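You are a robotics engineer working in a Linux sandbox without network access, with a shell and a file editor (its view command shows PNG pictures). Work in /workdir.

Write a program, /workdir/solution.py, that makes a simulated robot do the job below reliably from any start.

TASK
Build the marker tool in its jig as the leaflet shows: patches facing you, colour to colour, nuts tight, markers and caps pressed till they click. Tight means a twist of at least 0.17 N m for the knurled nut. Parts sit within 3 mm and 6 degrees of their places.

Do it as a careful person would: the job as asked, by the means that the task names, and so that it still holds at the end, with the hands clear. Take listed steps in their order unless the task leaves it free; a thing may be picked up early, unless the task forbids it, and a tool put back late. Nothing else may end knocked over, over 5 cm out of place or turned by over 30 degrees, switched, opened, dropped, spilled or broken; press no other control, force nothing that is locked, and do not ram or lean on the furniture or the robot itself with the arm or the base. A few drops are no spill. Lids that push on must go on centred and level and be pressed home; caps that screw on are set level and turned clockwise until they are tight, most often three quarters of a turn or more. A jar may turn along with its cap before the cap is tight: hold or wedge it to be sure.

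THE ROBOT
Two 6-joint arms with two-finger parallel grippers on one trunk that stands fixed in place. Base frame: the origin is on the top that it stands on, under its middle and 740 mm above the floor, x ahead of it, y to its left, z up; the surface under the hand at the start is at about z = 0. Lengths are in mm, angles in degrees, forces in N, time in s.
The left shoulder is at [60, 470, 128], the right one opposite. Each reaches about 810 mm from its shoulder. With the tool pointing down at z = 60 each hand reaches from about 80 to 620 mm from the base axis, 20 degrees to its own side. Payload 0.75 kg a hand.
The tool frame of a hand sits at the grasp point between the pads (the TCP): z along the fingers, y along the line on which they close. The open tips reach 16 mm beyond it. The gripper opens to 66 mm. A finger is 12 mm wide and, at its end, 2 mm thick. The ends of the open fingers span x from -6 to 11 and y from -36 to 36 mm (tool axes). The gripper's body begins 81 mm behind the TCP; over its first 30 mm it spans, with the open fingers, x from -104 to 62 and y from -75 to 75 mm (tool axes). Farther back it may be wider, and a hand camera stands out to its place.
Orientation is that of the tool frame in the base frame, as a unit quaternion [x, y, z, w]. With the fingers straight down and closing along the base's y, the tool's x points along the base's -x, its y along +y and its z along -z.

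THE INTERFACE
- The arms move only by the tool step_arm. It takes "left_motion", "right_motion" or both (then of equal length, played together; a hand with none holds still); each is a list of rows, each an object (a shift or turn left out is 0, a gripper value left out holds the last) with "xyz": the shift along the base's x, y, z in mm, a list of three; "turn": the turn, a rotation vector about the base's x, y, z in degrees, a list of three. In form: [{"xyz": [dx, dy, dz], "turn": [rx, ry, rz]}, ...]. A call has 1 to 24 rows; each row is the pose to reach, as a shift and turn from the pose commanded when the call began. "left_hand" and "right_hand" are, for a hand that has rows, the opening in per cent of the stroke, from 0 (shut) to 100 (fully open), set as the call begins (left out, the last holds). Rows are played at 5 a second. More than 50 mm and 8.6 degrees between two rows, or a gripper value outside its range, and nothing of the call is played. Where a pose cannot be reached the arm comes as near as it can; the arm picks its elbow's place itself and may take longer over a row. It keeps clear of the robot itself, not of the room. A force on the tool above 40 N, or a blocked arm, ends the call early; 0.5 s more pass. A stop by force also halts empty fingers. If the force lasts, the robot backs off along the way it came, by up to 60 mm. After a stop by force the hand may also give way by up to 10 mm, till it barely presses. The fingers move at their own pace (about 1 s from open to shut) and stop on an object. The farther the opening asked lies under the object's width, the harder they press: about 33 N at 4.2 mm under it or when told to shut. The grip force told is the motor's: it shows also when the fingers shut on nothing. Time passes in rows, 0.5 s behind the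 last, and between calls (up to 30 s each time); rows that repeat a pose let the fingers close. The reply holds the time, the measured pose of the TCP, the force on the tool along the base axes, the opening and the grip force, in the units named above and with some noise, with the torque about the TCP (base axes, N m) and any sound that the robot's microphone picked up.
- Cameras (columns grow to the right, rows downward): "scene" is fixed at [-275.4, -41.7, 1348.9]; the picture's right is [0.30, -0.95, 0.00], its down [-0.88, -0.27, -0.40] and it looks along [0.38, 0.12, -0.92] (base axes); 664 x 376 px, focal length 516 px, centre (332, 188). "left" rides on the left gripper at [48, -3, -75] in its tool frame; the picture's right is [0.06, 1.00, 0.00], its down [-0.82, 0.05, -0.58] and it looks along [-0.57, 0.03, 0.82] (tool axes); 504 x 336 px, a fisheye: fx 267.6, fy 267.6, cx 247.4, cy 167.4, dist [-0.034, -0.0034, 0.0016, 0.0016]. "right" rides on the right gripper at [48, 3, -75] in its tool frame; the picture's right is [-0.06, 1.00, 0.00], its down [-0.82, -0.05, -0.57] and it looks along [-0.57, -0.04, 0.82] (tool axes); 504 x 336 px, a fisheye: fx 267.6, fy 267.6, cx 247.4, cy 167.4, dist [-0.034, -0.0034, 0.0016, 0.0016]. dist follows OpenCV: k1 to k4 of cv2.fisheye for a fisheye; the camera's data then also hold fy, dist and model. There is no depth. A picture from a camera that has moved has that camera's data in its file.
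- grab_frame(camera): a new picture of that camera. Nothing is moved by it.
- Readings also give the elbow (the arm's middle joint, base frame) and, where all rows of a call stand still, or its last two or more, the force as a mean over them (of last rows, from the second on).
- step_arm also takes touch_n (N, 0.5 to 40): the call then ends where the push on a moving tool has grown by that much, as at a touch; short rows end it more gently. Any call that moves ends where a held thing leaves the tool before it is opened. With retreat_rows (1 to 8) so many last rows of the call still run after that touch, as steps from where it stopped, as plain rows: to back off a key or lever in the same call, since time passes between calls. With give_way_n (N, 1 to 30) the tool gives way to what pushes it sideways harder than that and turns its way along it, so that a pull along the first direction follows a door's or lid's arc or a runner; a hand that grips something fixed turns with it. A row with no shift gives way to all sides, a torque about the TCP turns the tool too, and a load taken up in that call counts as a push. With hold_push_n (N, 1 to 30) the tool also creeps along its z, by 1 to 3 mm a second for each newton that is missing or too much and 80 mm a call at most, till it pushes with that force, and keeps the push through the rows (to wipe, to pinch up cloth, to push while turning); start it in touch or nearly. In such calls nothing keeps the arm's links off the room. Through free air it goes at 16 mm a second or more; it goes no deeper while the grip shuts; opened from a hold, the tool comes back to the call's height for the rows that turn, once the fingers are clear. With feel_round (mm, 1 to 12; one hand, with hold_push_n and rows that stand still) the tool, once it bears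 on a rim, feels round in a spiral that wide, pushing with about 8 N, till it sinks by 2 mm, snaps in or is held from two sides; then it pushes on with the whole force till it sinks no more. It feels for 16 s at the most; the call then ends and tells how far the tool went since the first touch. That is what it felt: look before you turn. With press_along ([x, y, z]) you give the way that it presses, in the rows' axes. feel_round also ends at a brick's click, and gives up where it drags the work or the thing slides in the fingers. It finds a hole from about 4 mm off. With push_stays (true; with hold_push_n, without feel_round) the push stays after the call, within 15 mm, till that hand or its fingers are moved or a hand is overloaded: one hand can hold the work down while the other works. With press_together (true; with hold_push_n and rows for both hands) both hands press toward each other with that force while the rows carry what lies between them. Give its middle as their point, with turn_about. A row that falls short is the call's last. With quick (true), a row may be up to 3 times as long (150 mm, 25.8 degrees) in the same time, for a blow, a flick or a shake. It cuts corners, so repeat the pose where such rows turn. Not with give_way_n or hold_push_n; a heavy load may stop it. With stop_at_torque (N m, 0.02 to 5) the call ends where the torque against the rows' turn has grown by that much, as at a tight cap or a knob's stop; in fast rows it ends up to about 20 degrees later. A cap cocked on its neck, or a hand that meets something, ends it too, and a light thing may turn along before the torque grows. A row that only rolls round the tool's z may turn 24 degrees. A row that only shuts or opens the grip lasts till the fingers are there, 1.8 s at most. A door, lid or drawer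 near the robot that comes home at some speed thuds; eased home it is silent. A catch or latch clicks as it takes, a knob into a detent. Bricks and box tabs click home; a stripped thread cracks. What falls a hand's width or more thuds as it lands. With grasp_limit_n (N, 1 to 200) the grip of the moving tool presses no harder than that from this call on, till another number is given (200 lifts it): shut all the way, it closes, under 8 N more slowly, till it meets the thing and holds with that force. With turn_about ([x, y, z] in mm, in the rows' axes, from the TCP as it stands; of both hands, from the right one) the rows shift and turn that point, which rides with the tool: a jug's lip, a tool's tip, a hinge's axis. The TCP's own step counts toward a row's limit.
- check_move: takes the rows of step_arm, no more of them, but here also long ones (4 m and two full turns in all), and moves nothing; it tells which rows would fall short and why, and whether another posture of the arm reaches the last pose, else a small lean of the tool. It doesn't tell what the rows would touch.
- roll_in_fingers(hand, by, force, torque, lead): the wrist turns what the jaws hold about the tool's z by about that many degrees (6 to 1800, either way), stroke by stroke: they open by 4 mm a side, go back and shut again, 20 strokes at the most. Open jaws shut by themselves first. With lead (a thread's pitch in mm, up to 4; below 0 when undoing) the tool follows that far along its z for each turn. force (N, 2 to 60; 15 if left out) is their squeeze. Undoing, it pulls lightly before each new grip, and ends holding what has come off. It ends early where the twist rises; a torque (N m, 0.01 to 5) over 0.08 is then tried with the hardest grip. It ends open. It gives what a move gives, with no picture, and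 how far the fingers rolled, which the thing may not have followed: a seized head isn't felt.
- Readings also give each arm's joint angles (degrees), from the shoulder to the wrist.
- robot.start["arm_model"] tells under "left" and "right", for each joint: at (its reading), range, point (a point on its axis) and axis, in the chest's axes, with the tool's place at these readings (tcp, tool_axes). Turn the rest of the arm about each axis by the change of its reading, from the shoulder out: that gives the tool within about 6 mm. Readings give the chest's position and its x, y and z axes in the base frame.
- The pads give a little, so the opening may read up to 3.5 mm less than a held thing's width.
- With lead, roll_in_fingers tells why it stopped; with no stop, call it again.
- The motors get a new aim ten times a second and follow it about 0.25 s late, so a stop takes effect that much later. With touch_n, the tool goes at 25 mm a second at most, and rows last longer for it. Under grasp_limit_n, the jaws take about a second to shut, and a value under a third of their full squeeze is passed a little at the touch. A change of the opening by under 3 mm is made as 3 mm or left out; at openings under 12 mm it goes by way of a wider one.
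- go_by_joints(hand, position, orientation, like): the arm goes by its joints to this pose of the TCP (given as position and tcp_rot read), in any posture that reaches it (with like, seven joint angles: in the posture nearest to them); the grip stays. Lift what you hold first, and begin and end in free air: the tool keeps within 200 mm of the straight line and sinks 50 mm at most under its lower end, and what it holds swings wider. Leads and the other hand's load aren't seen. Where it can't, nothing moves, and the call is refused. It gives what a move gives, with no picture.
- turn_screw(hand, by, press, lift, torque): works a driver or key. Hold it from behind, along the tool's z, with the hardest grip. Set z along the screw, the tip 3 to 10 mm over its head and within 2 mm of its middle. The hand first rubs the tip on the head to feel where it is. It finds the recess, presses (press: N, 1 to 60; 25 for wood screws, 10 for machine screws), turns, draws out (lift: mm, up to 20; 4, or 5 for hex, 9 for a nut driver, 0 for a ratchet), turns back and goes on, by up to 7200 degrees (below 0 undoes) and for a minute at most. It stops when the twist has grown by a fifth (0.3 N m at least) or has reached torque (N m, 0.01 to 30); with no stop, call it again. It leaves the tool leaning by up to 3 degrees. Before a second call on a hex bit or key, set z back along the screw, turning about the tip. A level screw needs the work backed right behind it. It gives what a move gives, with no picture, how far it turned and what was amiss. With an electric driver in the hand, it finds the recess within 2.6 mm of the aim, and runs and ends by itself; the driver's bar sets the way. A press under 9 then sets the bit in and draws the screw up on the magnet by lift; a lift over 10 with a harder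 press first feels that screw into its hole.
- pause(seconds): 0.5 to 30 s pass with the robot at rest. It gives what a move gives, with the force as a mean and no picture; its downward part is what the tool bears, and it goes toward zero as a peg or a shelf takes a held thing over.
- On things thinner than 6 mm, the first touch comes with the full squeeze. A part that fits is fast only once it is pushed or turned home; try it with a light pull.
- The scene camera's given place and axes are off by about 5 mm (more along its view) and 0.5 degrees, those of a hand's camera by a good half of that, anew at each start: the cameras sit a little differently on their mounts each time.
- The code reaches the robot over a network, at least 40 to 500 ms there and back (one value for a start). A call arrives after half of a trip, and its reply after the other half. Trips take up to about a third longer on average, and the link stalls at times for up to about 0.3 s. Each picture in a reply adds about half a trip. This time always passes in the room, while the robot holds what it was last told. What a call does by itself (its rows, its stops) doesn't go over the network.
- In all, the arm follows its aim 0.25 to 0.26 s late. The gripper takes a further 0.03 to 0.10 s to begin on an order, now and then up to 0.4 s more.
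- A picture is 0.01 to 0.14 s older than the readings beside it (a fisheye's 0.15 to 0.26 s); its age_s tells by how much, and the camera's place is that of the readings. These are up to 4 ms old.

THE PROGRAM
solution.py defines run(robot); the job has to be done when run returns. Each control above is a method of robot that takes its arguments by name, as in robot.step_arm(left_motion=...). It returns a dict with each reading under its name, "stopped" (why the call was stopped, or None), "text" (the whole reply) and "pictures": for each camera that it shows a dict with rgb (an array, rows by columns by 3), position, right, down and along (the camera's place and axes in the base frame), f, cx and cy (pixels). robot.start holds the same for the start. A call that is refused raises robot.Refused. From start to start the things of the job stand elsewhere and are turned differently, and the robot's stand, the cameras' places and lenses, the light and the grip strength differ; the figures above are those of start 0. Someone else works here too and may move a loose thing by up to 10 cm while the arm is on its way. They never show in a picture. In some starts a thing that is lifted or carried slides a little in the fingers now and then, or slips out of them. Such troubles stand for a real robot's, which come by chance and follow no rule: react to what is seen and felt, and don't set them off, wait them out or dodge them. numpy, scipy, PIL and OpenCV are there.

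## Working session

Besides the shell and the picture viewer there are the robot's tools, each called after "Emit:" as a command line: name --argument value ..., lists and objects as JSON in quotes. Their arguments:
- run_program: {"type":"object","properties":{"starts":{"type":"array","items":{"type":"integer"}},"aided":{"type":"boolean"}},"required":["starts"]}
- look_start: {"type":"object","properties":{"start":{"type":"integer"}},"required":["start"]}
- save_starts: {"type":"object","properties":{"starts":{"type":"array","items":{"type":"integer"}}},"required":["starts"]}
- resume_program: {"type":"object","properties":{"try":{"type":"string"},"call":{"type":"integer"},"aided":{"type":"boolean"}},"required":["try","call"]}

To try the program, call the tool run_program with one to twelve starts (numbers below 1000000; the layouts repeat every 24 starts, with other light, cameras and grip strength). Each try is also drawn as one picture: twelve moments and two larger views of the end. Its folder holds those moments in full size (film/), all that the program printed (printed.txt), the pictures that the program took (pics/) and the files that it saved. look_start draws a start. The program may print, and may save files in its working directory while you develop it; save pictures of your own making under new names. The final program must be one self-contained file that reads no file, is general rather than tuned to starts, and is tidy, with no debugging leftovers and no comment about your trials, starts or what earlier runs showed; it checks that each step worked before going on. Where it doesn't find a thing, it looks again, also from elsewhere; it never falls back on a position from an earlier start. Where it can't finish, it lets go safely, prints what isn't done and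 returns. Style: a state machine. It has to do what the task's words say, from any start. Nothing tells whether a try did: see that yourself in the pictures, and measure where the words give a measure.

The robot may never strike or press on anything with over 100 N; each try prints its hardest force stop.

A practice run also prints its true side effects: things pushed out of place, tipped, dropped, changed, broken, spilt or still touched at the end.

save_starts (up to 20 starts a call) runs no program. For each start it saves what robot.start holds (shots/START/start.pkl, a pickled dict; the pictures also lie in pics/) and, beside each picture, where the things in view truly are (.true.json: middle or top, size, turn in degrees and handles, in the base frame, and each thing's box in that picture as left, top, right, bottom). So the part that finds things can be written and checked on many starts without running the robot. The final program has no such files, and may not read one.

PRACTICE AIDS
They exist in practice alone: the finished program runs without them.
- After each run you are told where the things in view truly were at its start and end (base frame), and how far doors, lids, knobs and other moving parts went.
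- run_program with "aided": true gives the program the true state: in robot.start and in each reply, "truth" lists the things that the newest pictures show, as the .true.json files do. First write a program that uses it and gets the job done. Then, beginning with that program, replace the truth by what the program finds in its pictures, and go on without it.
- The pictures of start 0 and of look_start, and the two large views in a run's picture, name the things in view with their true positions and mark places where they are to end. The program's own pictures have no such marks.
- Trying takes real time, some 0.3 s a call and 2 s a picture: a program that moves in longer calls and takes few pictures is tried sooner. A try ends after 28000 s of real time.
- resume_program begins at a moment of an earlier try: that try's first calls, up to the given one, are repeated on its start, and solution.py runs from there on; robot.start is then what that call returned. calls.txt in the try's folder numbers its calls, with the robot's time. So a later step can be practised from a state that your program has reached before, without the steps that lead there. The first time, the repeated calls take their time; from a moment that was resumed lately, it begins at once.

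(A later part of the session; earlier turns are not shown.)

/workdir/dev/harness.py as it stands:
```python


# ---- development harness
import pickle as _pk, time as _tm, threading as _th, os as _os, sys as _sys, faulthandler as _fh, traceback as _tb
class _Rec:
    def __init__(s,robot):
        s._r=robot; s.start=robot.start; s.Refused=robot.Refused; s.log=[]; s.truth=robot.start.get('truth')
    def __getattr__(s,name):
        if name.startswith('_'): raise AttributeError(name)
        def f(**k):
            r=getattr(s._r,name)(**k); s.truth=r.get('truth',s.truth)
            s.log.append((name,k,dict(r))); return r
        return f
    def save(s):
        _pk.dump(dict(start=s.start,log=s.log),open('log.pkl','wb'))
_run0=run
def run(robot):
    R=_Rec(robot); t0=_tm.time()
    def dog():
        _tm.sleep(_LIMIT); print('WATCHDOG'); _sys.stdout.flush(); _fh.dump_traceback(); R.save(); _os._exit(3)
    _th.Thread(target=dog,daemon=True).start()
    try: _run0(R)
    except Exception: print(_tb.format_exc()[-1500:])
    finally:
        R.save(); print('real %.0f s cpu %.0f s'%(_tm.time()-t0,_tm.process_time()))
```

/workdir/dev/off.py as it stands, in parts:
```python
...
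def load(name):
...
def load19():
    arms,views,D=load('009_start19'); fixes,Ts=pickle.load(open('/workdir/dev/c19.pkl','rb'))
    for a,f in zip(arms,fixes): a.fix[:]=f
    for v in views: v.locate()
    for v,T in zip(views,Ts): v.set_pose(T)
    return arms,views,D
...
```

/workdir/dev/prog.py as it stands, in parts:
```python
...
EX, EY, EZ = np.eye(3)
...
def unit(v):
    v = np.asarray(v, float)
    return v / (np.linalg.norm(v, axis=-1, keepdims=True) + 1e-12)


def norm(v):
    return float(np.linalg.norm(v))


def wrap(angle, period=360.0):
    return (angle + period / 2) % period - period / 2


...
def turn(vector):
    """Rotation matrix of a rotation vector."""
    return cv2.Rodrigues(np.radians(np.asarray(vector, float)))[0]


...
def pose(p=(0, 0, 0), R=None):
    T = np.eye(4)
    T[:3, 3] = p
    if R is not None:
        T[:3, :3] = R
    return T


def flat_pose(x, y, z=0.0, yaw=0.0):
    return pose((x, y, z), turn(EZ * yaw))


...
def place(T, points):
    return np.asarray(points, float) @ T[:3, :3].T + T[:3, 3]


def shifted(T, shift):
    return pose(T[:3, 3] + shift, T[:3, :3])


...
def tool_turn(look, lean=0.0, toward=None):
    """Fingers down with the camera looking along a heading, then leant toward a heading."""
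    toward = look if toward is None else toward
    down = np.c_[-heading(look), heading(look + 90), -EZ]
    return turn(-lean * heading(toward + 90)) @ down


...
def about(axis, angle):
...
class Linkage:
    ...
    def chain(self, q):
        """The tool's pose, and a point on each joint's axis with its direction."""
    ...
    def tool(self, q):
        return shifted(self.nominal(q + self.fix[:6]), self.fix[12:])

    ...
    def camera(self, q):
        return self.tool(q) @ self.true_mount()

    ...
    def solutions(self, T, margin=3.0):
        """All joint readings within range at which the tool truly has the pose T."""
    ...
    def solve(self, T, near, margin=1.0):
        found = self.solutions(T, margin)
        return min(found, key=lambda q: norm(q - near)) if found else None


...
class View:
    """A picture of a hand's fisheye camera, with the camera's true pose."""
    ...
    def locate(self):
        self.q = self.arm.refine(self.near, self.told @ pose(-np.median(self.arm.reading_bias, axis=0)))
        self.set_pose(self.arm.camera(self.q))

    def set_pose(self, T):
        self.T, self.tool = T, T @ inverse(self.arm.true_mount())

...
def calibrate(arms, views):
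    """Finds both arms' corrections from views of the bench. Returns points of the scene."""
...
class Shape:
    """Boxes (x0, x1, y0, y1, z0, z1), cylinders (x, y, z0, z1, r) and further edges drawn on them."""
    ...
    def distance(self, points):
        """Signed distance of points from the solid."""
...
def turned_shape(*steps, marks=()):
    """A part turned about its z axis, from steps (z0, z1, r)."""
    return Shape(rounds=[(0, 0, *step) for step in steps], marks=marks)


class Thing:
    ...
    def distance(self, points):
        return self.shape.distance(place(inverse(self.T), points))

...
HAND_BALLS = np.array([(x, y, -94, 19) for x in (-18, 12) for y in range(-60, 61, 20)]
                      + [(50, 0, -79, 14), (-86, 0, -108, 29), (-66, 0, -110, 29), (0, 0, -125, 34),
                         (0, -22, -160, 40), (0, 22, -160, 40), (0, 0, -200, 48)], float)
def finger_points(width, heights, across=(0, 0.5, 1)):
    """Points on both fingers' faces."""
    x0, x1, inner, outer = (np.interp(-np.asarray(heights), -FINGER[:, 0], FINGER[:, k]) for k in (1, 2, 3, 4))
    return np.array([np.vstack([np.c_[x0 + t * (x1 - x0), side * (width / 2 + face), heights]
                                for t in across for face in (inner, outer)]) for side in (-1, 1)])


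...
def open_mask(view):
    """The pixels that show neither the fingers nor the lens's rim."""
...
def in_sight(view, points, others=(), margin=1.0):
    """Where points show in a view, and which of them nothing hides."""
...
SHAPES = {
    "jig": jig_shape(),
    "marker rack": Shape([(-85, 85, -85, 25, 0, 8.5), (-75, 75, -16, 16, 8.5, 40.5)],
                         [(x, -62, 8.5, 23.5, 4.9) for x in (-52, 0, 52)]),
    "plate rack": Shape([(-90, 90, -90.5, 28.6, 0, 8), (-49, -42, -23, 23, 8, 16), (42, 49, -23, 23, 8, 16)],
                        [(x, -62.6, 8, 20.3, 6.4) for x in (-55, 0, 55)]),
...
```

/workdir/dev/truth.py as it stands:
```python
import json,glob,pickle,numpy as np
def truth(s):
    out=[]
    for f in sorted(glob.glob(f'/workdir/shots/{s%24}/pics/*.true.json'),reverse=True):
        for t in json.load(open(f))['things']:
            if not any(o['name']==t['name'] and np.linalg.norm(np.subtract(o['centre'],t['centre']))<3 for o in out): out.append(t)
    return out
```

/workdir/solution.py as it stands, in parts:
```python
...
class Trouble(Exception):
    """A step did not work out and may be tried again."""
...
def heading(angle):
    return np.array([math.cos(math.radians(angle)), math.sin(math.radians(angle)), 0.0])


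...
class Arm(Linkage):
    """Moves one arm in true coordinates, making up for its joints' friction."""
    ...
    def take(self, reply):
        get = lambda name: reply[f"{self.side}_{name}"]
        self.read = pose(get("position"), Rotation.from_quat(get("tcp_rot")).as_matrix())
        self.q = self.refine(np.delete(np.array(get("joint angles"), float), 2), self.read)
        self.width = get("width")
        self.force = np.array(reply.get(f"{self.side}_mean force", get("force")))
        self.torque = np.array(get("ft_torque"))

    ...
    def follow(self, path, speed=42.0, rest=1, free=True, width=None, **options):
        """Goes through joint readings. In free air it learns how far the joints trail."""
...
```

View /workdir/v/a.png

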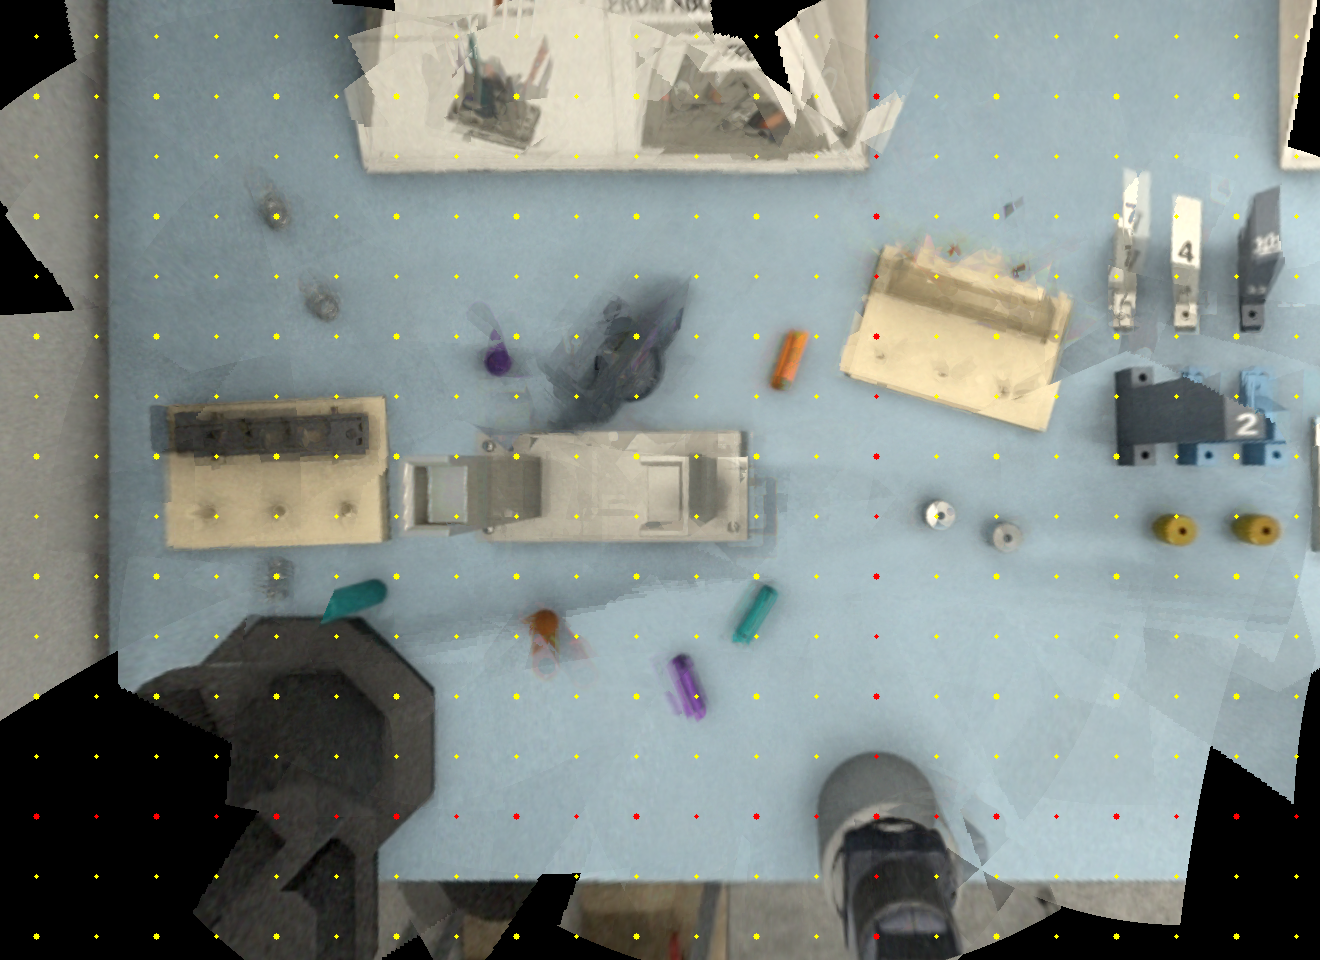

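```bash
cd /workdir; cat > src/g_room.py <<'E'


# ------------------------------------------------------------- keeping clear

FINGER_STATIONS = np.array([15.5, 10, 4, -3, -11, -20, -30, -42, -55, -72])


def body_balls(arm, q, width):
    """Balls (x, y, z, radius) that cover an arm with its hand. The fingers are points and come first."""
    T, points, axes = arm.chain(q + arm.fix[:6])
    fingers = finger_points(width, FINGER_STATIONS).reshape(-1, 3)
    hand = np.vstack([np.c_[fingers, np.zeros(len(fingers))], HAND_BALLS])
    hand[:, :3] = place(T, hand[:, :3])
    shoulder, elbow, wrist = points[1:4]
    corner = shoulder + turn(-axes[1] * 11.31) @ (elbow - shoulder) * 0.98
    links = [(*(elbow + t * (wrist - elbow)), 36) for t in np.linspace(0.1, 0.9, 6)]
    links += [(*(p + side * 33 * axes[1]), 24) for p in (corner, elbow) for side in (-1, 1)]
    return np.vstack([hand, links]) + np.r_[arm.fix[12:], 0]


def fixed_things():
    """The robot's pole and the arms' feet."""
    foot = turned_shape((0, 22, 112), (22, 150, 66))
    return [Thing("pole", turned_shape((0, 900, 52)), pose()),
            Thing("foot", foot, pose((60, 470, 0))), Thing("foot", foot, pose((60, -470, 0)))]


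class Room:
    """What the hands have to keep clear of."""

    def __init__(self):
        self.things = fixed_things()
        self.wall, self.level = 595.0, 0.0

    def standing(self, *skip):
        return [t for t in self.things if t.T is not None and t not in skip]

    def gaps(self, balls, skip=()):
        """Each ball's distance from the nearest thing, up to 40 mm."""
        centres, radii = balls[:, :3], balls[:, 3]
        gaps = np.minimum(self.wall - centres[:, 1] - radii, 40.0)
        things = self.standing(*skip)
        middles, sizes = np.array([t.middle for t in things]), np.array([t.shape.radius for t in things])
        near = np.linalg.norm(centres - middles[:, None], axis=2) < sizes[:, None] + radii + 40
        for thing, which in zip(things, near):
            if which.any():
                gaps[which] = np.minimum(gaps[which], thing.distance(centres[which]) - radii[which])
        return gaps

    def clearance(self, arm, q, width, load=None, skip=()):
        """How far an arm, with a load (thing, its pose in the hand), is from everything."""
        balls = body_balls(arm, q, width)
        if load is not None:
            hull = place(arm.tool(q) @ load[1], load[0].shape.hull)
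            balls, skip = np.vstack([balls, np.c_[hull, np.zeros(len(hull))]]), (*skip, load[0])
        return min(self.gaps(balls, skip).min(), (balls[:, 2] - balls[:, 3]).min() - self.level)

    def leg_is_free(self, arm, a, b, width, load, needs):
        """Whether the joints can go straight from a to b. needs gives the room wanted at a point."""
        ends = arm.tool(a)[:3, 3], arm.tool(b)[:3, 3]
        count = math.ceil(max(norm(ends[0] - ends[1]) / 18, np.abs(b - a).max() / 5, 1))
        for i in sorted(range(1, count + 1), key=lambda i: -(i & -i)):
            q = a + (b - a) * i / count
            if self.clearance(arm, q, width, load) < needs(q):
                return False
        return True

    def way(self, arm, goal, width, load=None):
        """Joint readings that lead to the goal through free air, or None."""
        start = arm.q
        ends = [(q, arm.tool(q), self.clearance(arm, q, width, load)) for q in (start, goal)]

        def needs(q):
            at = arm.tool(q)[:3, 3]
            return min([22.0] + [room - 1.5 + 0.15 * norm(at - T[:3, 3]) for _, T, room in ends])

        def detours(q):
            T = arm.tool(q)
            out = unit((T[:3, 3] - arm.shoulder) * (1, 1, 0))
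            for up, away in ((50, 0), (110, 0), (60, 60), (60, -60), (170, 0), (130, 110), (130, -110), (0, 90)):
                new = arm.solve(shifted(T, up * EZ + away * out), q)
                if new is not None and self.clearance(arm, new, width, load) >= needs(new):
                    yield new

        known = {}

        def free(a, b):
            key = a.tobytes() + b.tobytes()
            if key not in known:
                known[key] = self.leg_is_free(arm, a, b, width, load, needs)
            return known[key]

        if free(start, goal):
            return [goal]
        firsts = [q for q in detours(start) if free(start, q)]
        lasts = [q for q in detours(goal) if free(q, goal)]
        middles = list(detours((start + goal) / 2))
        middles += [np.r_[q[0], 10.0, 70, 0, 90, q[5]] for q in (start, goal, (start + goal) / 2)]
        ways = [[q] for q in firsts + lasts + middles] + [[a, b] for a in firsts for b in lasts]
        ways += [[a, m, b] for a in firsts[:2] for m in middles[-3:] for b in lasts[:2]]
        length = lambda way: np.abs(np.diff([start, *way, goal], axis=0)[:, :5]).sum() + 15 * len(way)
        for way in sorted(ways, key=length):
            if all(free(a, b) for a, b in zip([start] + way, way + [goal])):
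                return way + [goal]
        return None
E
cd dev; cat > t11.py <<'E'
from dims import *
from truth import truth
import copy
arms,views,D=load19()
for a in arms: a.fix[:]=0
room=Room()
leaf=Thing('leaflet',Shape([(0,10,-260,260,0,330)]),pose((455,200,0),about(1,35)))
room.things+=[leaf,Thing('all',Shape([(30,600,-700,600,0,135)]),pose())]
jigs=[Thing('jig',SHAPES['jig'],flat_pose(x,y,0,90)) for x,y in((225,175),(265,225))]
G=np.array([(x,y,10.) for x in range(40,581,20) for y in range(-240,601,20)])
G=G[(np.hypot(G[:,0]-60,G[:,1]-470)>120)&(np.hypot(G[:,0],G[:,1])>65)&~((G[:,0]>510)&(G[:,1]>0)&(G[:,1]<400))]
def cover(side,s):
    a=arms[side]; T=pose(s[0],tool_turn(*s[1:])); qs=[q for q in a.solutions(T,8) if q[4]>20]
    if not qs or room.clearance(a,qs[0],66)<14: return None
    v=copy.copy(views[[0,12][side]]); v.arm=a; v.cache={'open':open_mask(views[[0,12][side]])}; v.set_pose(a.camera(qs[0]))
    d=np.linalg.norm(G-v.eye,axis=1); w=np.clip((520-d)/220,0,1)
    return np.mean([in_sight(v,G,[j])[1]*w*(j.distance(G+(0,0,8))>0)+(j.distance(G+(0,0,8))<=0) for j in jigs],0),qs[0]
ns={}; exec(open('e4.py').read().split('def close')[0].split('return r\n')[1],ns); S=ns['SURVEY']
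cur=[(k,s) for k,h in enumerate(('left','right')) for s in S[h]]
rng=np.random.default_rng(0)
C=[cover(*c) for c in cur]; print([c is not None for c in C])
def val(tot): return -np.exp(-tot/1.3).sum()
C=[c[0] if c else np.zeros(len(G)) for c in C]; print(val(sum(C)))
for it in range(9000):
    i=rng.integers(len(cur)); k,s=cur[i]; sc=rng.choice([.3,1,2]) if C[i].any() else 3
    s=(tuple(int(x) for x in np.round((np.array(s[0])+rng.normal(size=3)*sc*(30,30,8))/10)*10),int(wrap(round((s[1]+rng.normal()*20*sc)/5)*5)),int(np.clip(round((s[2]+rng.normal()*6*sc)/5)*5,-25,35)),int(wrap(round((s[3]+rng.normal()*20*sc)/5)*5)))
    if s[0][2]>290: continue
    c=cover(k,s)
    if c is None: continue
    if val(sum(C)-C[i]+c[0])>val(sum(C)) or not C[i].any(): C[i]=c[0]; cur[i]=(k,s)
tot=sum(C); print(val(tot),np.percentile(tot,[0,1,5,20,50]))
for k in(0,1):
    L=[(s,cover(k,s)[1]) for kk,s in cur if kk==k]
    for s,q in sorted(L,key=lambda e:e[1][5]): print(k,s,q.round())
E
time python3 t11.py
```

```text
[True, True, True, True, True, False, True, False, True, False, False, False, True, True, True, True, True, True, True, False]
-245.9114825743554
-42.79738011137112 [0.   0.   3.07 4.06 5.32]
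0 ((410, 490, 250), -170, 30, 20) [   3.  -19.  111.  -13.   61. -163.]
0 ((390, 280, 210), 165, 20, -20) [  32.   -8.  105.   -5.   64. -162.]
0 ((170, 80, 210), 125, 30, -35) [  85.   -4.  103.  -26.   63. -142.]
0 ((220, 430, 180), -45, 0, -85) [ 14. -37. 132.   0.  86. -31.]
0 ((410, 460, 190), 25, 30, -145) [ -6.  15.  82.  15. 109.  20.]
0 ((260, 440, 220), 15, -20, 0) [  6. -17. 111.   2. 105.  22.]
0 ((340, 440, 210), 25, -25, 30) [ -2.  -1.  98.  12. 105.  24.]
0 ((190, 270, 200), -15, -20, -5) [ 46. -13. 112.  13.  96.  31.]
0 ((180, 140, 210), 0, -25, -20) [ 61.  10.  84.  17. 105.  63.]
0 ((190, 260, 210), 25, 20, -155) [ 43. -18. 114.  19.  91.  67.]
0 ((350, 110, 180), 70, 25, -110) [ 41.  13.  85.  24.  73. 106.]
0 ((420, 470, 210), 155, -25, 170) [ -3. -15. 113.   6.  58. 150.]
1 ((410, -100, 230), -180, 30, -25) [  58.   27.   56.  -30.   92. -125.]
1 ((350, -170, 200), 160, 20, -35) [  55.   10.   84.  -20.   86. -103.]
1 ((320, -180, 190), 100, 5, -55) [ 51.   7.  89.  -5.  86. -49.]
1 ((310, -100, 190), 95, -20, 85) [ 60.  32.  53.  -9. 113. -38.]
1 ((170, -110, 220), 95, -20, 90) [ 76.  16.  72.  -5. 111. -20.]
1 ((160, 30, 200), 5, 20, 160) [71. 31. 52. 20. 96. 68.]
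1 ((390, -40, 200), -35, 25, 130) [44. 39. 40. 25. 99. 83.]
1 ((390, -110, 230), -65, 20, 100) [ 41.  18.  67.  17.  84. 105.]
real	0m58.259s
user	0m57.922s
sys	0m0.233s
```

```bash
cd /workdir; cat > src/k_cell.py <<'E'


# ------------------------------------------------------------------ the cell

PARK = {"left": ((300, 470, 260), 0), "right": ((300, -470, 260), 0)}
# Place of the tool, heading of the camera, lean and its heading.
SURVEY = {
    "left": [((190, 270, 200), -15, -20, -5), ((180, 140, 210), 0, -25, -20), ((190, 260, 210), 25, 20, -155),
             ((350, 110, 180), 70, 25, -110), ((420, 470, 210), 155, -25, 170), ((340, 440, 210), 25, -25, 30),
             ((260, 440, 220), 15, -20, 0), ((410, 460, 190), 25, 30, -145), ((220, 430, 180), -45, 0, 0),
             ((170, 80, 210), 125, 30, -35), ((390, 280, 210), 165, 20, -20), ((410, 490, 250), -170, 30, 20)],
    "right": [((390, -110, 230), -65, 20, 100), ((390, -40, 200), -35, 25, 130), ((160, 30, 200), 5, 20, 160),
              ((170, -110, 220), 95, -20, 90), ((310, -100, 190), 95, -20, 85), ((320, -180, 190), 100, 5, -55),
              ((350, -170, 200), 160, 20, -35), ((410, -100, 230), -180, 30, -25)],
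}


class Cell:
    """The two arms in their room."""

    def __init__(self, robot):
        self.robot, self.room = robot, Room()
        self.left, self.right = self.arms = [Arm(self, side) for side in ("left", "right")]

    def call(self, name, **arguments):
        reply = getattr(self.robot, name)(**arguments)
        if "left_position" in reply:
            for arm in self.arms:
                arm.take(reply)
        return reply

    def picture(self, arm):
        return View(arm, self.call("grab_frame", camera=arm.side)["pictures"][arm.side])

    def travel(self, arm, q, rest=2):
        way = self.room.way(arm, q, arm.width)
        if way is None:
            raise Trouble(f"the {arm.side} arm has no free way")
        arm.follow(way, rest=rest)

    def visit(self, arm, point, *turns):
        self.travel(arm, arm.solve(pose(point, tool_turn(*turns)), arm.q))
E
cat > dev/build.py <<'E'
import sys,glob
src=''.join(open(f).read() for f in sorted(glob.glob('/workdir/src/*.py')))
extra=''.join(open('/workdir/dev/'+f).read() for f in sys.argv[1:])
open('/workdir/solution.py','w').write(src+'\n'+extra+open('/workdir/dev/harness.py').read())
compile(open('/workdir/solution.py').read(),'s','exec')
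E
cat > dev/e5.py <<'E'
_LIMIT=400
def run(robot):
    c=Cell(robot)
    c.room.things+=[Thing('leaflet',Shape([(0,10,-260,260,0,330)]),pose((455,200,0),about(1,35))),Thing('all',Shape([(30,600,-700,600,0,135)]),pose())]
    c.visit(c.right,*PARK['right'])
    for a in c.arms:
        for s in SURVEY[a.side]:
            try: c.visit(a,*s); c.picture(a)
            except Trouble as e: print(s,e)
        c.visit(a,*PARK[a.side])
E
python3 dev/build.py e5.py
```

```text
(no output)
```

Emit:
run_program --starts '[29,32,41,47,33,36]'

```text
start 29: the program ran to its end; ended at 79 s after 44 calls; force stops 0; side effects: none; picture: runs/010_start29/film.png
truly, at the start (base frame, mm): tool housing middle [49.0, 255.0, 49.0], turned 60.0 degrees; retaining plate middle [283.0, 457.0, 21.0], turned -74.0 degrees; coil spring middle [226.0, 123.0, 25.0], turned -66.0 degrees; orange plunger middle [366.0, 319.0, 25.0], turned 4.0 degrees; coil spring middle [256.0, 271.0, 25.0], turned 71.0 degrees; purple plunger middle [411.0, 193.0, 25.0], turned 56.0 degrees; coil spring middle [310.0, 229.0, 15.0], turned 153.0 degrees; teal plunger middle [476.0, 496.0, 25.0], turned 54.0 degrees; orange marker middle [367.0, -71.0, 69.0], turned 93.0 degrees; orange marker cap middle [274.0, -157.0, 13.0], turned 146.0 degrees; purple marker middle [369.0, -122.0, 69.0], turned 93.0 degrees; purple marker cap middle [158.0, 177.0, 8.0], turned -147.0 degrees; teal marker middle [364.0, -19.0, 69.0], turned 93.0 degrees; teal marker cap middle [124.0, 57.0, 8.0], turned 163.0 degrees; knurled nut middle [117.0, -4.0, 8.0], turned -34.0 degrees; knurled nut middle [429.0, -107.0, 8.0], turned 2.0 degrees
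truly, at the end (base frame, mm): tool housing middle [49.0, 255.0, 49.0], turned 60.0 degrees; retaining plate middle [283.0, 457.0, 21.0], turned -74.0 degrees; orange plunger middle [366.0, 319.0, 25.0], turned 4.0 degrees; coil spring middle [256.0, 271.0, 25.0], turned 71.0 degrees; purple plunger middle [411.0, 193.0, 25.0], turned 56.0 degrees; coil spring middle [310.0, 229.0, 15.0], turned 153.0 degrees; teal plunger middle [476.0, 496.0, 25.0], turned 54.0 degrees; orange marker middle [367.0, -71.0, 69.0], turned 93.0 degrees; orange marker cap middle [274.0, -157.0, 13.0], turned 146.0 degrees; purple marker middle [369.0, -122.0, 69.0], turned 93.0 degrees; purple marker cap middle [158.0, 177.0, 8.0], turned -147.0 degrees; teal marker middle [364.0, -19.0, 69.0], turned 93.0 degrees; teal marker cap middle [124.0, 57.0, 8.0], turned 163.0 degrees; knurled nut middle [117.0, -4.0, 8.0], turned -34.0 degrees; knurled nut middle [429.0, -107.0, 8.0], turned 2.0 degrees; contour slice middle [275.0, -360.0, 31.0], turned -91.0 degrees
((340, 440, 210), 25, -25, 30) the left arm has no free way
real 58 s cpu 2 s

start 32: the program ran to its end; ended at 74 s after 44 calls; force stops 0; side effects: none; picture: runs/010_start32/film.png
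truly, at the start (base frame, mm): tool housing middle [373.0, 94.0, 49.0], turned -21.0 degrees; retaining plate middle [260.0, 454.0, 21.0], turned -62.0 degrees; coil spring middle [289.0, 303.0, 15.0], turned 97.0 degrees; orange plunger middle [493.0, 127.0, 25.0], turned 153.0 degrees; coil spring middle [272.0, 200.0, 25.0], turned -87.0 degrees; purple plunger middle [492.0, 317.0, 25.0], turned -1.0 degrees; coil spring middle [226.0, 222.0, 25.0], turned -5.0 degrees; teal plunger middle [415.0, 359.0, 25.0], turned -27.0 degrees; orange marker middle [383.0, -86.0, 69.0], turned 75.0 degrees; orange marker cap middle [181.0, 12.0, 8.0], turned 176.0 degrees; purple marker middle [370.0, -136.0, 69.0], turned 75.0 degrees; purple marker cap middle [470.0, 205.0, 8.0], turned 144.0 degrees; teal marker middle [397.0, -36.0, 69.0], turned 75.0 degrees; teal marker cap middle [451.0, -27.0, 8.0], turned -25.0 degrees; knurled nut middle [197.0, 144.0, 8.0], turned -77.0 degrees; knurled nut middle [129.0, 124.0, 8.0], turned -96.0 degrees
truly, at the end (base frame, mm): tool housing middle [373.0, 94.0, 49.0], turned -21.0 degrees; retaining plate middle [260.0, 454.0, 21.0], turned -62.0 degrees; coil spring middle [289.0, 303.0, 15.0], turned 97.0 degrees; orange plunger middle [493.0, 127.0, 25.0], turned 153.0 degrees; coil spring middle [272.0, 200.0, 25.0], turned -87.0 degrees; purple plunger middle [492.0, 317.0, 25.0], turned -1.0 degrees; coil spring middle [226.0, 222.0, 25.0], turned -5.0 degrees; teal plunger middle [415.0, 359.0, 25.0], turned -27.0 degrees; orange marker middle [383.0, -86.0, 69.0], turned 75.0 degrees; orange marker cap middle [181.0, 12.0, 8.0], turned 176.0 degrees; purple marker middle [370.0, -136.0, 69.0], turned 75.0 degrees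; purple marker cap middle [470.0, 205.0, 8.0], turned 144.0 degrees; teal marker middle [397.0, -36.0, 69.0], turned 75.0 degrees; teal marker cap middle [451.0, -27.0, 8.0], turned -25.0 degrees; knurled nut middle [197.0, 144.0, 8.0], turned -77.0 degrees; knurled nut middle [129.0, 124.0, 8.0], turned -96.0 degrees
((340, 440, 210), 25, -25, 30) the left arm has no free way
real 52 s cpu 2 s

start 41: the program ran to its end; ended at 81 s after 44 calls; force stops 0; side effects: none; picture: runs/010_start41/film.png
truly, at the start (base frame, mm): tool housing middle [441.0, 215.0, 49.0], turned -120.0 degrees; retaining plate middle [373.0, 469.0, 21.0], turned -93.0 degrees; coil spring middle [321.0, 592.0, 10.0], turned 171.0 degrees; orange plunger middle [197.0, 368.0, 25.0], turned 25.0 degrees; coil spring middle [236.0, 223.0, 25.0], turned 85.0 degrees; purple plunger middle [452.0, 434.0, 25.0], turned -41.0 degrees; coil spring middle [173.0, 258.0, 15.0], turned 54.0 degrees; teal plunger middle [328.0, 310.0, 25.0], turned -48.0 degrees; orange marker middle [395.0, -30.0, 69.0], turned 90.0 degrees; orange marker cap middle [113.0, 174.0, 8.0], turned -47.0 degrees; purple marker middle [395.0, -82.0, 69.0], turned 90.0 degrees; purple marker cap middle [394.0, -153.0, 8.0], turned 32.0 degrees; teal marker middle [395.0, 22.0, 69.0], turned 90.0 degrees; teal marker cap middle [363.0, 140.0, 8.0], turned 42.0 degrees; knurled nut middle [213.0, -65.0, 8.0], turned -39.0 degrees; knurled nut middle [260.0, 73.0, 8.0], turned -75.0 degrees
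truly, at the end (base frame, mm): tool housing middle [441.0, 215.0, 49.0], turned -120.0 degrees; retaining plate middle [373.0, 469.0, 21.0], turned -93.0 degrees; coil spring middle [321.0, 592.0, 10.0], turned 171.0 degrees; orange plunger middle [197.0, 368.0, 25.0], turned 25.0 degrees; coil spring middle [236.0, 223.0, 25.0], turned 85.0 degrees; purple plunger middle [452.0, 434.0, 25.0], turned -41.0 degrees; coil spring middle [173.0, 258.0, 15.0], turned 54.0 degrees; teal plunger middle [328.0, 310.0, 25.0], turned -48.0 degrees; orange marker middle [395.0, -30.0, 69.0], turned 90.0 degrees; orange marker cap middle [113.0, 174.0, 8.0], turned -47.0 degrees; purple marker middle [395.0, -82.0, 69.0], turned 90.0 degrees; purple marker cap middle [394.0, -153.0, 8.0], turned 32.0 degrees; teal marker middle [395.0, 22.0, 69.0], turned 90.0 degrees; teal marker cap middle [363.0, 140.0, 8.0], turned 42.0 degrees; knurled nut middle [213.0, -65.0, 8.0], turned -39.0 degrees; knurled nut middle [260.0, 73.0, 8.0], turned -75.0 degrees
((340, 440, 210), 25, -25, 30) the left arm has no free way
real 51 s cpu 2 s

start 47: the program ran to its end; ended at 74 s after 44 calls; force stops 0; side effects: none; picture: runs/010_start47/film.png
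truly, at the start (base frame, mm): tool housing middle [315.0, 189.0, 49.0], turned 98.0 degrees; retaining plate middle [348.0, 437.0, 21.0], turned -78.0 degrees; coil spring middle [300.0, 450.0, 23.0], turned 116.0 degrees; orange plunger middle [419.0, 299.0, 25.0], turned -145.0 degrees; coil spring middle [53.0, 257.0, 15.0], turned -93.0 degrees; purple plunger middle [53.0, 313.0, 25.0], turned 80.0 degrees; coil spring middle [427.0, 102.0, 15.0], turned 131.0 degrees; teal plunger middle [374.0, 69.0, 25.0], turned -21.0 degrees; orange marker middle [377.0, -75.0, 69.0], turned 100.0 degrees; orange marker cap middle [170.0, 18.0, 8.0], turned -68.0 degrees; purple marker middle [385.0, -126.0, 69.0], turned 100.0 degrees; purple marker cap middle [307.0, 48.0, 8.0], turned -60.0 degrees; teal marker middle [368.0, -23.0, 69.0], turned 100.0 degrees; teal marker cap middle [398.0, 232.0, 8.0], turned 21.0 degrees; knurled nut middle [54.0, -174.0, 8.0], turned -16.0 degrees; knurled nut middle [67.0, 199.0, 8.0], turned 40.0 degrees
truly, at the end (base frame, mm): tool housing middle [315.0, 189.0, 49.0], turned 98.0 degrees; retaining plate middle [348.0, 437.0, 21.0], turned -78.0 degrees; coil spring middle [300.0, 450.0, 23.0], turned 116.0 degrees; orange plunger middle [419.0, 299.0, 25.0], turned -145.0 degrees; coil spring middle [53.0, 257.0, 15.0], turned -93.0 degrees; purple plunger middle [53.0, 313.0, 25.0], turned 80.0 degrees; coil spring middle [427.0, 102.0, 15.0], turned 131.0 degrees; teal plunger middle [374.0, 69.0, 25.0], turned -21.0 degrees; orange marker middle [377.0, -75.0, 69.0], turned 100.0 degrees; orange marker cap middle [170.0, 18.0, 8.0], turned -68.0 degrees; purple marker middle [385.0, -126.0, 69.0], turned 100.0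 degrees; purple marker cap middle [307.0, 48.0, 8.0], turned -60.0 degrees; teal marker middle [368.0, -23.0, 69.0], turned 100.0 degrees; teal marker cap middle [398.0, 232.0, 8.0], turned 21.0 degrees; knurled nut middle [54.0, -174.0, 8.0], turned -16.0 degrees; knurled nut middle [67.0, 199.0, 8.0], turned 40.0 degrees
((340, 440, 210), 25, -25, 30) the left arm has no free way
real 55 s cpu 2 s

start 33: the program ran to its end; ended at 82 s after 44 calls; force stops 0; side effects: none; picture: runs/010_start33/film.png
truly, at the start (base frame, mm): tool housing middle [297.0, 197.0, 50.0], turned -170.0 degrees; retaining plate middle [362.0, 357.0, 21.0], turned -85.0 degrees; coil spring middle [471.0, 394.0, 15.0], turned -152.0 degrees; orange plunger middle [373.0, 111.0, 25.0], turned -126.0 degrees; coil spring middle [210.0, 297.0, 10.0], turned 175.0 degrees; purple plunger middle [532.0, 439.0, 25.0], turned 92.0 degrees; coil spring middle [199.0, 17.0, 15.0], turned -132.0 degrees; teal plunger middle [264.0, 535.0, 25.0], turned 165.0 degrees; orange marker middle [364.0, -85.0, 69.0], turned 98.0 degrees; orange marker cap middle [122.0, -114.0, 8.0], turned -155.0 degrees; purple marker middle [371.0, -137.0, 69.0], turned 98.0 degrees; purple marker cap middle [483.0, -212.0, 8.0], turned 40.0 degrees; teal marker middle [357.0, -34.0, 69.0], turned 98.0 degrees; teal marker cap middle [331.0, 51.0, 8.0], turned -81.0 degrees; knurled nut middle [283.0, 119.0, 8.0], turned 53.0 degrees; knurled nut middle [89.0, 56.0, 8.0], turned 158.0 degrees
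truly, at the end (base frame, mm): tool housing middle [297.0, 197.0, 50.0], turned -170.0 degrees; retaining plate middle [362.0, 357.0, 21.0], turned -85.0 degrees; coil spring middle [471.0, 394.0, 15.0], turned -152.0 degrees; orange plunger middle [373.0, 111.0, 25.0], turned -126.0 degrees; coil spring middle [210.0, 297.0, 10.0], turned 175.0 degrees; purple plunger middle [532.0, 439.0, 25.0], turned 92.0 degrees; coil spring middle [199.0, 17.0, 15.0], turned -132.0 degrees; teal plunger middle [264.0, 535.0, 25.0], turned 165.0 degrees; orange marker middle [364.0, -85.0, 69.0], turned 98.0 degrees; orange marker cap middle [122.0, -114.0, 8.0], turned -155.0 degrees; purple marker middle [371.0, -137.0, 69.0], turned 98.0 degrees; purple marker cap middle [483.0, -212.0, 8.0], turned 40.0 degrees; teal marker middle [357.0, -34.0, 69.0], turned 98.0 degrees; teal marker cap middle [331.0, 51.0, 8.0], turned -81.0 degrees; knurled nut middle [283.0, 119.0, 8.0], turned 53.0 degrees; knurled nut middle [89.0, 56.0, 8.0], turned 158.0 degrees
((340, 440, 210), 25, -25, 30) the left arm has no free way
real 52 s cpu 2 s

start 36: the program ran to its end; ended at 78 s after 44 calls; force stops 0; side effects: none; picture: runs/010_start36/film.png
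truly, at the start (base frame, mm): tool housing middle [334.0, 108.0, 49.0], turned -87.0 degrees; retaining plate middle [251.0, 372.0, 21.0], turned -95.0 degrees; coil spring middle [181.0, 501.0, 15.0], turned -14.0 degrees; orange plunger middle [416.0, 8.0, 25.0], turned -58.0 degrees; coil spring middle [228.0, 206.0, 25.0], turned -110.0 degrees; purple plunger middle [374.0, 276.0, 25.0], turned 12.0 degrees; coil spring middle [314.0, 228.0, 15.0], turned -117.0 degrees; teal plunger middle [388.0, 552.0, 25.0], turned -152.0 degrees; orange marker middle [324.0, -116.0, 69.0], turned 93.0 degrees; orange marker cap middle [298.0, -175.0, 16.0], turned -88.0 degrees; purple marker middle [326.0, -168.0, 69.0], turned 93.0 degrees; purple marker cap middle [417.0, 80.0, 8.0], turned 29.0 degrees; teal marker middle [321.0, -64.0, 69.0], turned 93.0 degrees; teal marker cap middle [117.0, -127.0, 8.0], turned 169.0 degrees; knurled nut middle [430.0, -106.0, 8.0], turned 143.0 degrees; knurled nut middle [489.0, -152.0, 8.0], turned -85.0 degrees
truly, at the end (base frame, mm): tool housing middle [334.0, 108.0, 49.0], turned -87.0 degrees; retaining plate middle [251.0, 372.0, 21.0], turned -95.0 degrees; coil spring middle [181.0, 501.0, 15.0], turned -14.0 degrees; orange plunger middle [416.0, 8.0, 25.0], turned -58.0 degrees; coil spring middle [228.0, 206.0, 25.0], turned -110.0 degrees; purple plunger middle [374.0, 276.0, 25.0], turned 12.0 degrees; coil spring middle [314.0, 228.0, 15.0], turned -117.0 degrees; teal plunger middle [388.0, 552.0, 25.0], turned -152.0 degrees; orange marker middle [324.0, -116.0, 69.0], turned 93.0 degrees; orange marker cap middle [298.0, -175.0, 16.0], turned -88.0 degrees; purple marker middle [326.0, -168.0, 69.0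], turned 93.0 degrees; purple marker cap middle [417.0, 80.0, 8.0], turned 29.0 degrees; teal marker middle [321.0, -64.0, 69.0], turned 93.0 degrees; teal marker cap middle [117.0, -127.0, 8.0], turned 169.0 degrees; knurled nut middle [430.0, -106.0, 8.0], turned 143.0 degrees; knurled nut middle [489.0, -152.0, 8.0], turned -85.0 degrees
((340, 440, 210), 25, -25, 30) the left arm has no free way
real 53 s cpu 2 s
```

```bash
cd /workdir/dev; cat >> off.py <<'E'
import os
def cal(name,n=None):
    arms,views,D=load(name); f=f'/workdir/runs/{name}/cal.pkl'; views=views[:n]
    if not os.path.exists(f):
        use=[a for a in arms if any(v.arm is a for v in views)]
        pts=calibrate(use,views); pickle.dump(([a.fix for a in arms],[v.T for v in views],pts),open(f,'wb'))
    fixes,Ts,pts=pickle.load(open(f,'rb'))
    for a,x in zip(arms,fixes): a.fix[:]=x
    for v,T in zip(views,Ts): v.locate(); v.set_pose(T)
    return arms,views,pts
RUNS=['010_start%d'%s for s in(29,32,41,47,33,36)]
E
cat > t12.py <<'E'
from off import *
for r in RUNS[int(sys.argv[1])::2]:
    t=time.time(); arms,views,pts=cal(r); print(r,len(pts),'%.1f'%(time.time()-t)); print(arms[0].fix); print(arms[1].fix)
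E
python3 t12.py 0 > /tmp/a.txt & sleep 1; python3 t12.py 1; wait; cat /tmp/a.txt
python3 - <<'E'
import cv2,numpy as np
ims=[cv2.resize(cv2.imread(f'/workdir/shots/{s}/pics/000_left.png')[::-1,::-1],(252,168),interpolation=cv2.INTER_AREA) for s in range(24)]
cv2.imwrite('/workdir/v/a.png',np.vstack([np.hstack(ims[i:i+6]) for i in range(0,24,6)]))
E
```

```text
735 503 [27 23 29 29 11 14 10 47 41 14 42 28 43 26 12 29 27 22 29] [0.07 0.08 0.07 0.03 0.02 0.02]
914 717 [37 26 35 42 22 22 24 64 47 29 61 43 48 38 23 32 38 36 50] [0.09 0.08 0.09 0.02 0.02 0.04]
010_start32 159 10.3
[-0.    0.25 -0.13 -0.36  1.78 -2.37  1.27 -0.61 -1.72  0.15 -0.14  0.03  0.   -0.    0.  ]
[ 0.47  0.05  0.3  -0.66 -1.04  1.15 -2.16  0.23  0.9   0.08 -0.16  0.01 -4.37  0.2  -1.38]
852 597 [46 27 44 40 36 15 29 73 48 30 37 31 24 26  8 15 16 17 35] [0.05 0.1  0.08 0.02 0.02 0.04]
1043 824 [54 44 55 52 40 20 42 90 74 48 60 32 33 37 17 17 26 26 57] [0.09 0.13 0.11 0.03 0.02 0.04]
010_start47 172 12.2
[ 0.   -0.07 -0.14 -2.09 -3.15  1.84 -2.06  2.02 -2.6  -0.   -0.22 -0.03 -0.   -0.   -0.  ]
[ 0.71  0.03  0.04 -1.07 -0.56 -1.61 -1.01  3.41  0.36 -0.22  0.14 -0.03 19.45  3.59  0.99]
802 634 [40 24 36 45 38 13 47 59 53 21 43 37 35 34  4 19  9 33 44] [0.06 0.07 0.05 0.02 0.01 0.03]
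977 853 [45 29 39 56 44 15 58 91 70 30 66 48 66 40 10 27 13 43 63] [0.08 0.08 0.07 0.02 0.02 0.04]
010_start36 184 7.4
[-0.    0.27 -0.86  2.01  1.47  0.09  0.46 -2.09 -1.59  0.06 -0.32  0.01  0.    0.    0.  ]
[  0.28   0.24  -0.32  -1.86  -1.39  -1.88  -3.28  -0.73   2.81  -0.18   0.08  -0.02 -13.86  -2.02  -2.2 ]
631 455 [16 11 14 40 26 11 31 35 25 13 25 41 33 18  4 10  8 46 48] [0.08 0.05 0.06 0.01 0.02 0.02]
811 672 [26 16 20 46 38 16 43 57 37 20 31 51 55 31 17 18 22 68 60] [0.07 0.06 0.11 0.02 0.02 0.02]
010_start29 148 8.9
[-0.    0.31  0.01  1.51 -0.53  3.73 -2.43 -1.13 -1.38 -0.01 -0.02 -0.03  0.    0.    0.  ]
[ 0.21  0.03  0.09 -1.46 -0.11 -0.02 -1.69 -1.54 -2.96  0.03  0.04  0.01 -5.84 -2.25 -2.93]
665 480 [21 27 19 21 32 19 31 47 28  9 43 34 17 16 15 23 22 22 34] [0.06 0.07 0.08 0.02 0.02 0.01]
749 600 [23 31 20 28 31 30 39 57 39 16 55 38 25 21 19 26 30 30 42] [0.11 0.1  0.12 0.03 0.02 0.03]
010_start41 133 8.7
[-0.   -0.2   0.18 -0.95  1.44  2.05  0.08  2.25 -2.54 -0.09 -0.09 -0.03  0.   -0.    0.  ]
[ 0.57 -0.36  0.54 -0.28 -1.06  0.99 -6.24  1.47  2.08  0.03  0.04  0.   -1.08  0.3  -0.57]
1093 822 [32 31 32 71 45 19 55 68 56 43 53 62 58 30 13 21 21 55 57] [0.06 0.05 0.1  0.02 0.02 0.02]
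1257 1078 [48 37 39 98 46 21 66 85 69 50 53 81 95 42 17 33 34 80 84] [0.09 0.09 0.13 0.03 0.02 0.03]
010_start33 238 11.0
[ 0.   -0.61  0.36 -0.62 -1.4   0.49 -0.15 -3.63  1.17  0.13 -0.55  0.01 -0.   -0.    0.  ]
[ 0.2   0.12 -0.46 -0.49  1.08  0.06  0.15 -0.32 -4.34  0.05  0.08  0.    4.88  2.11 -0.29]
```

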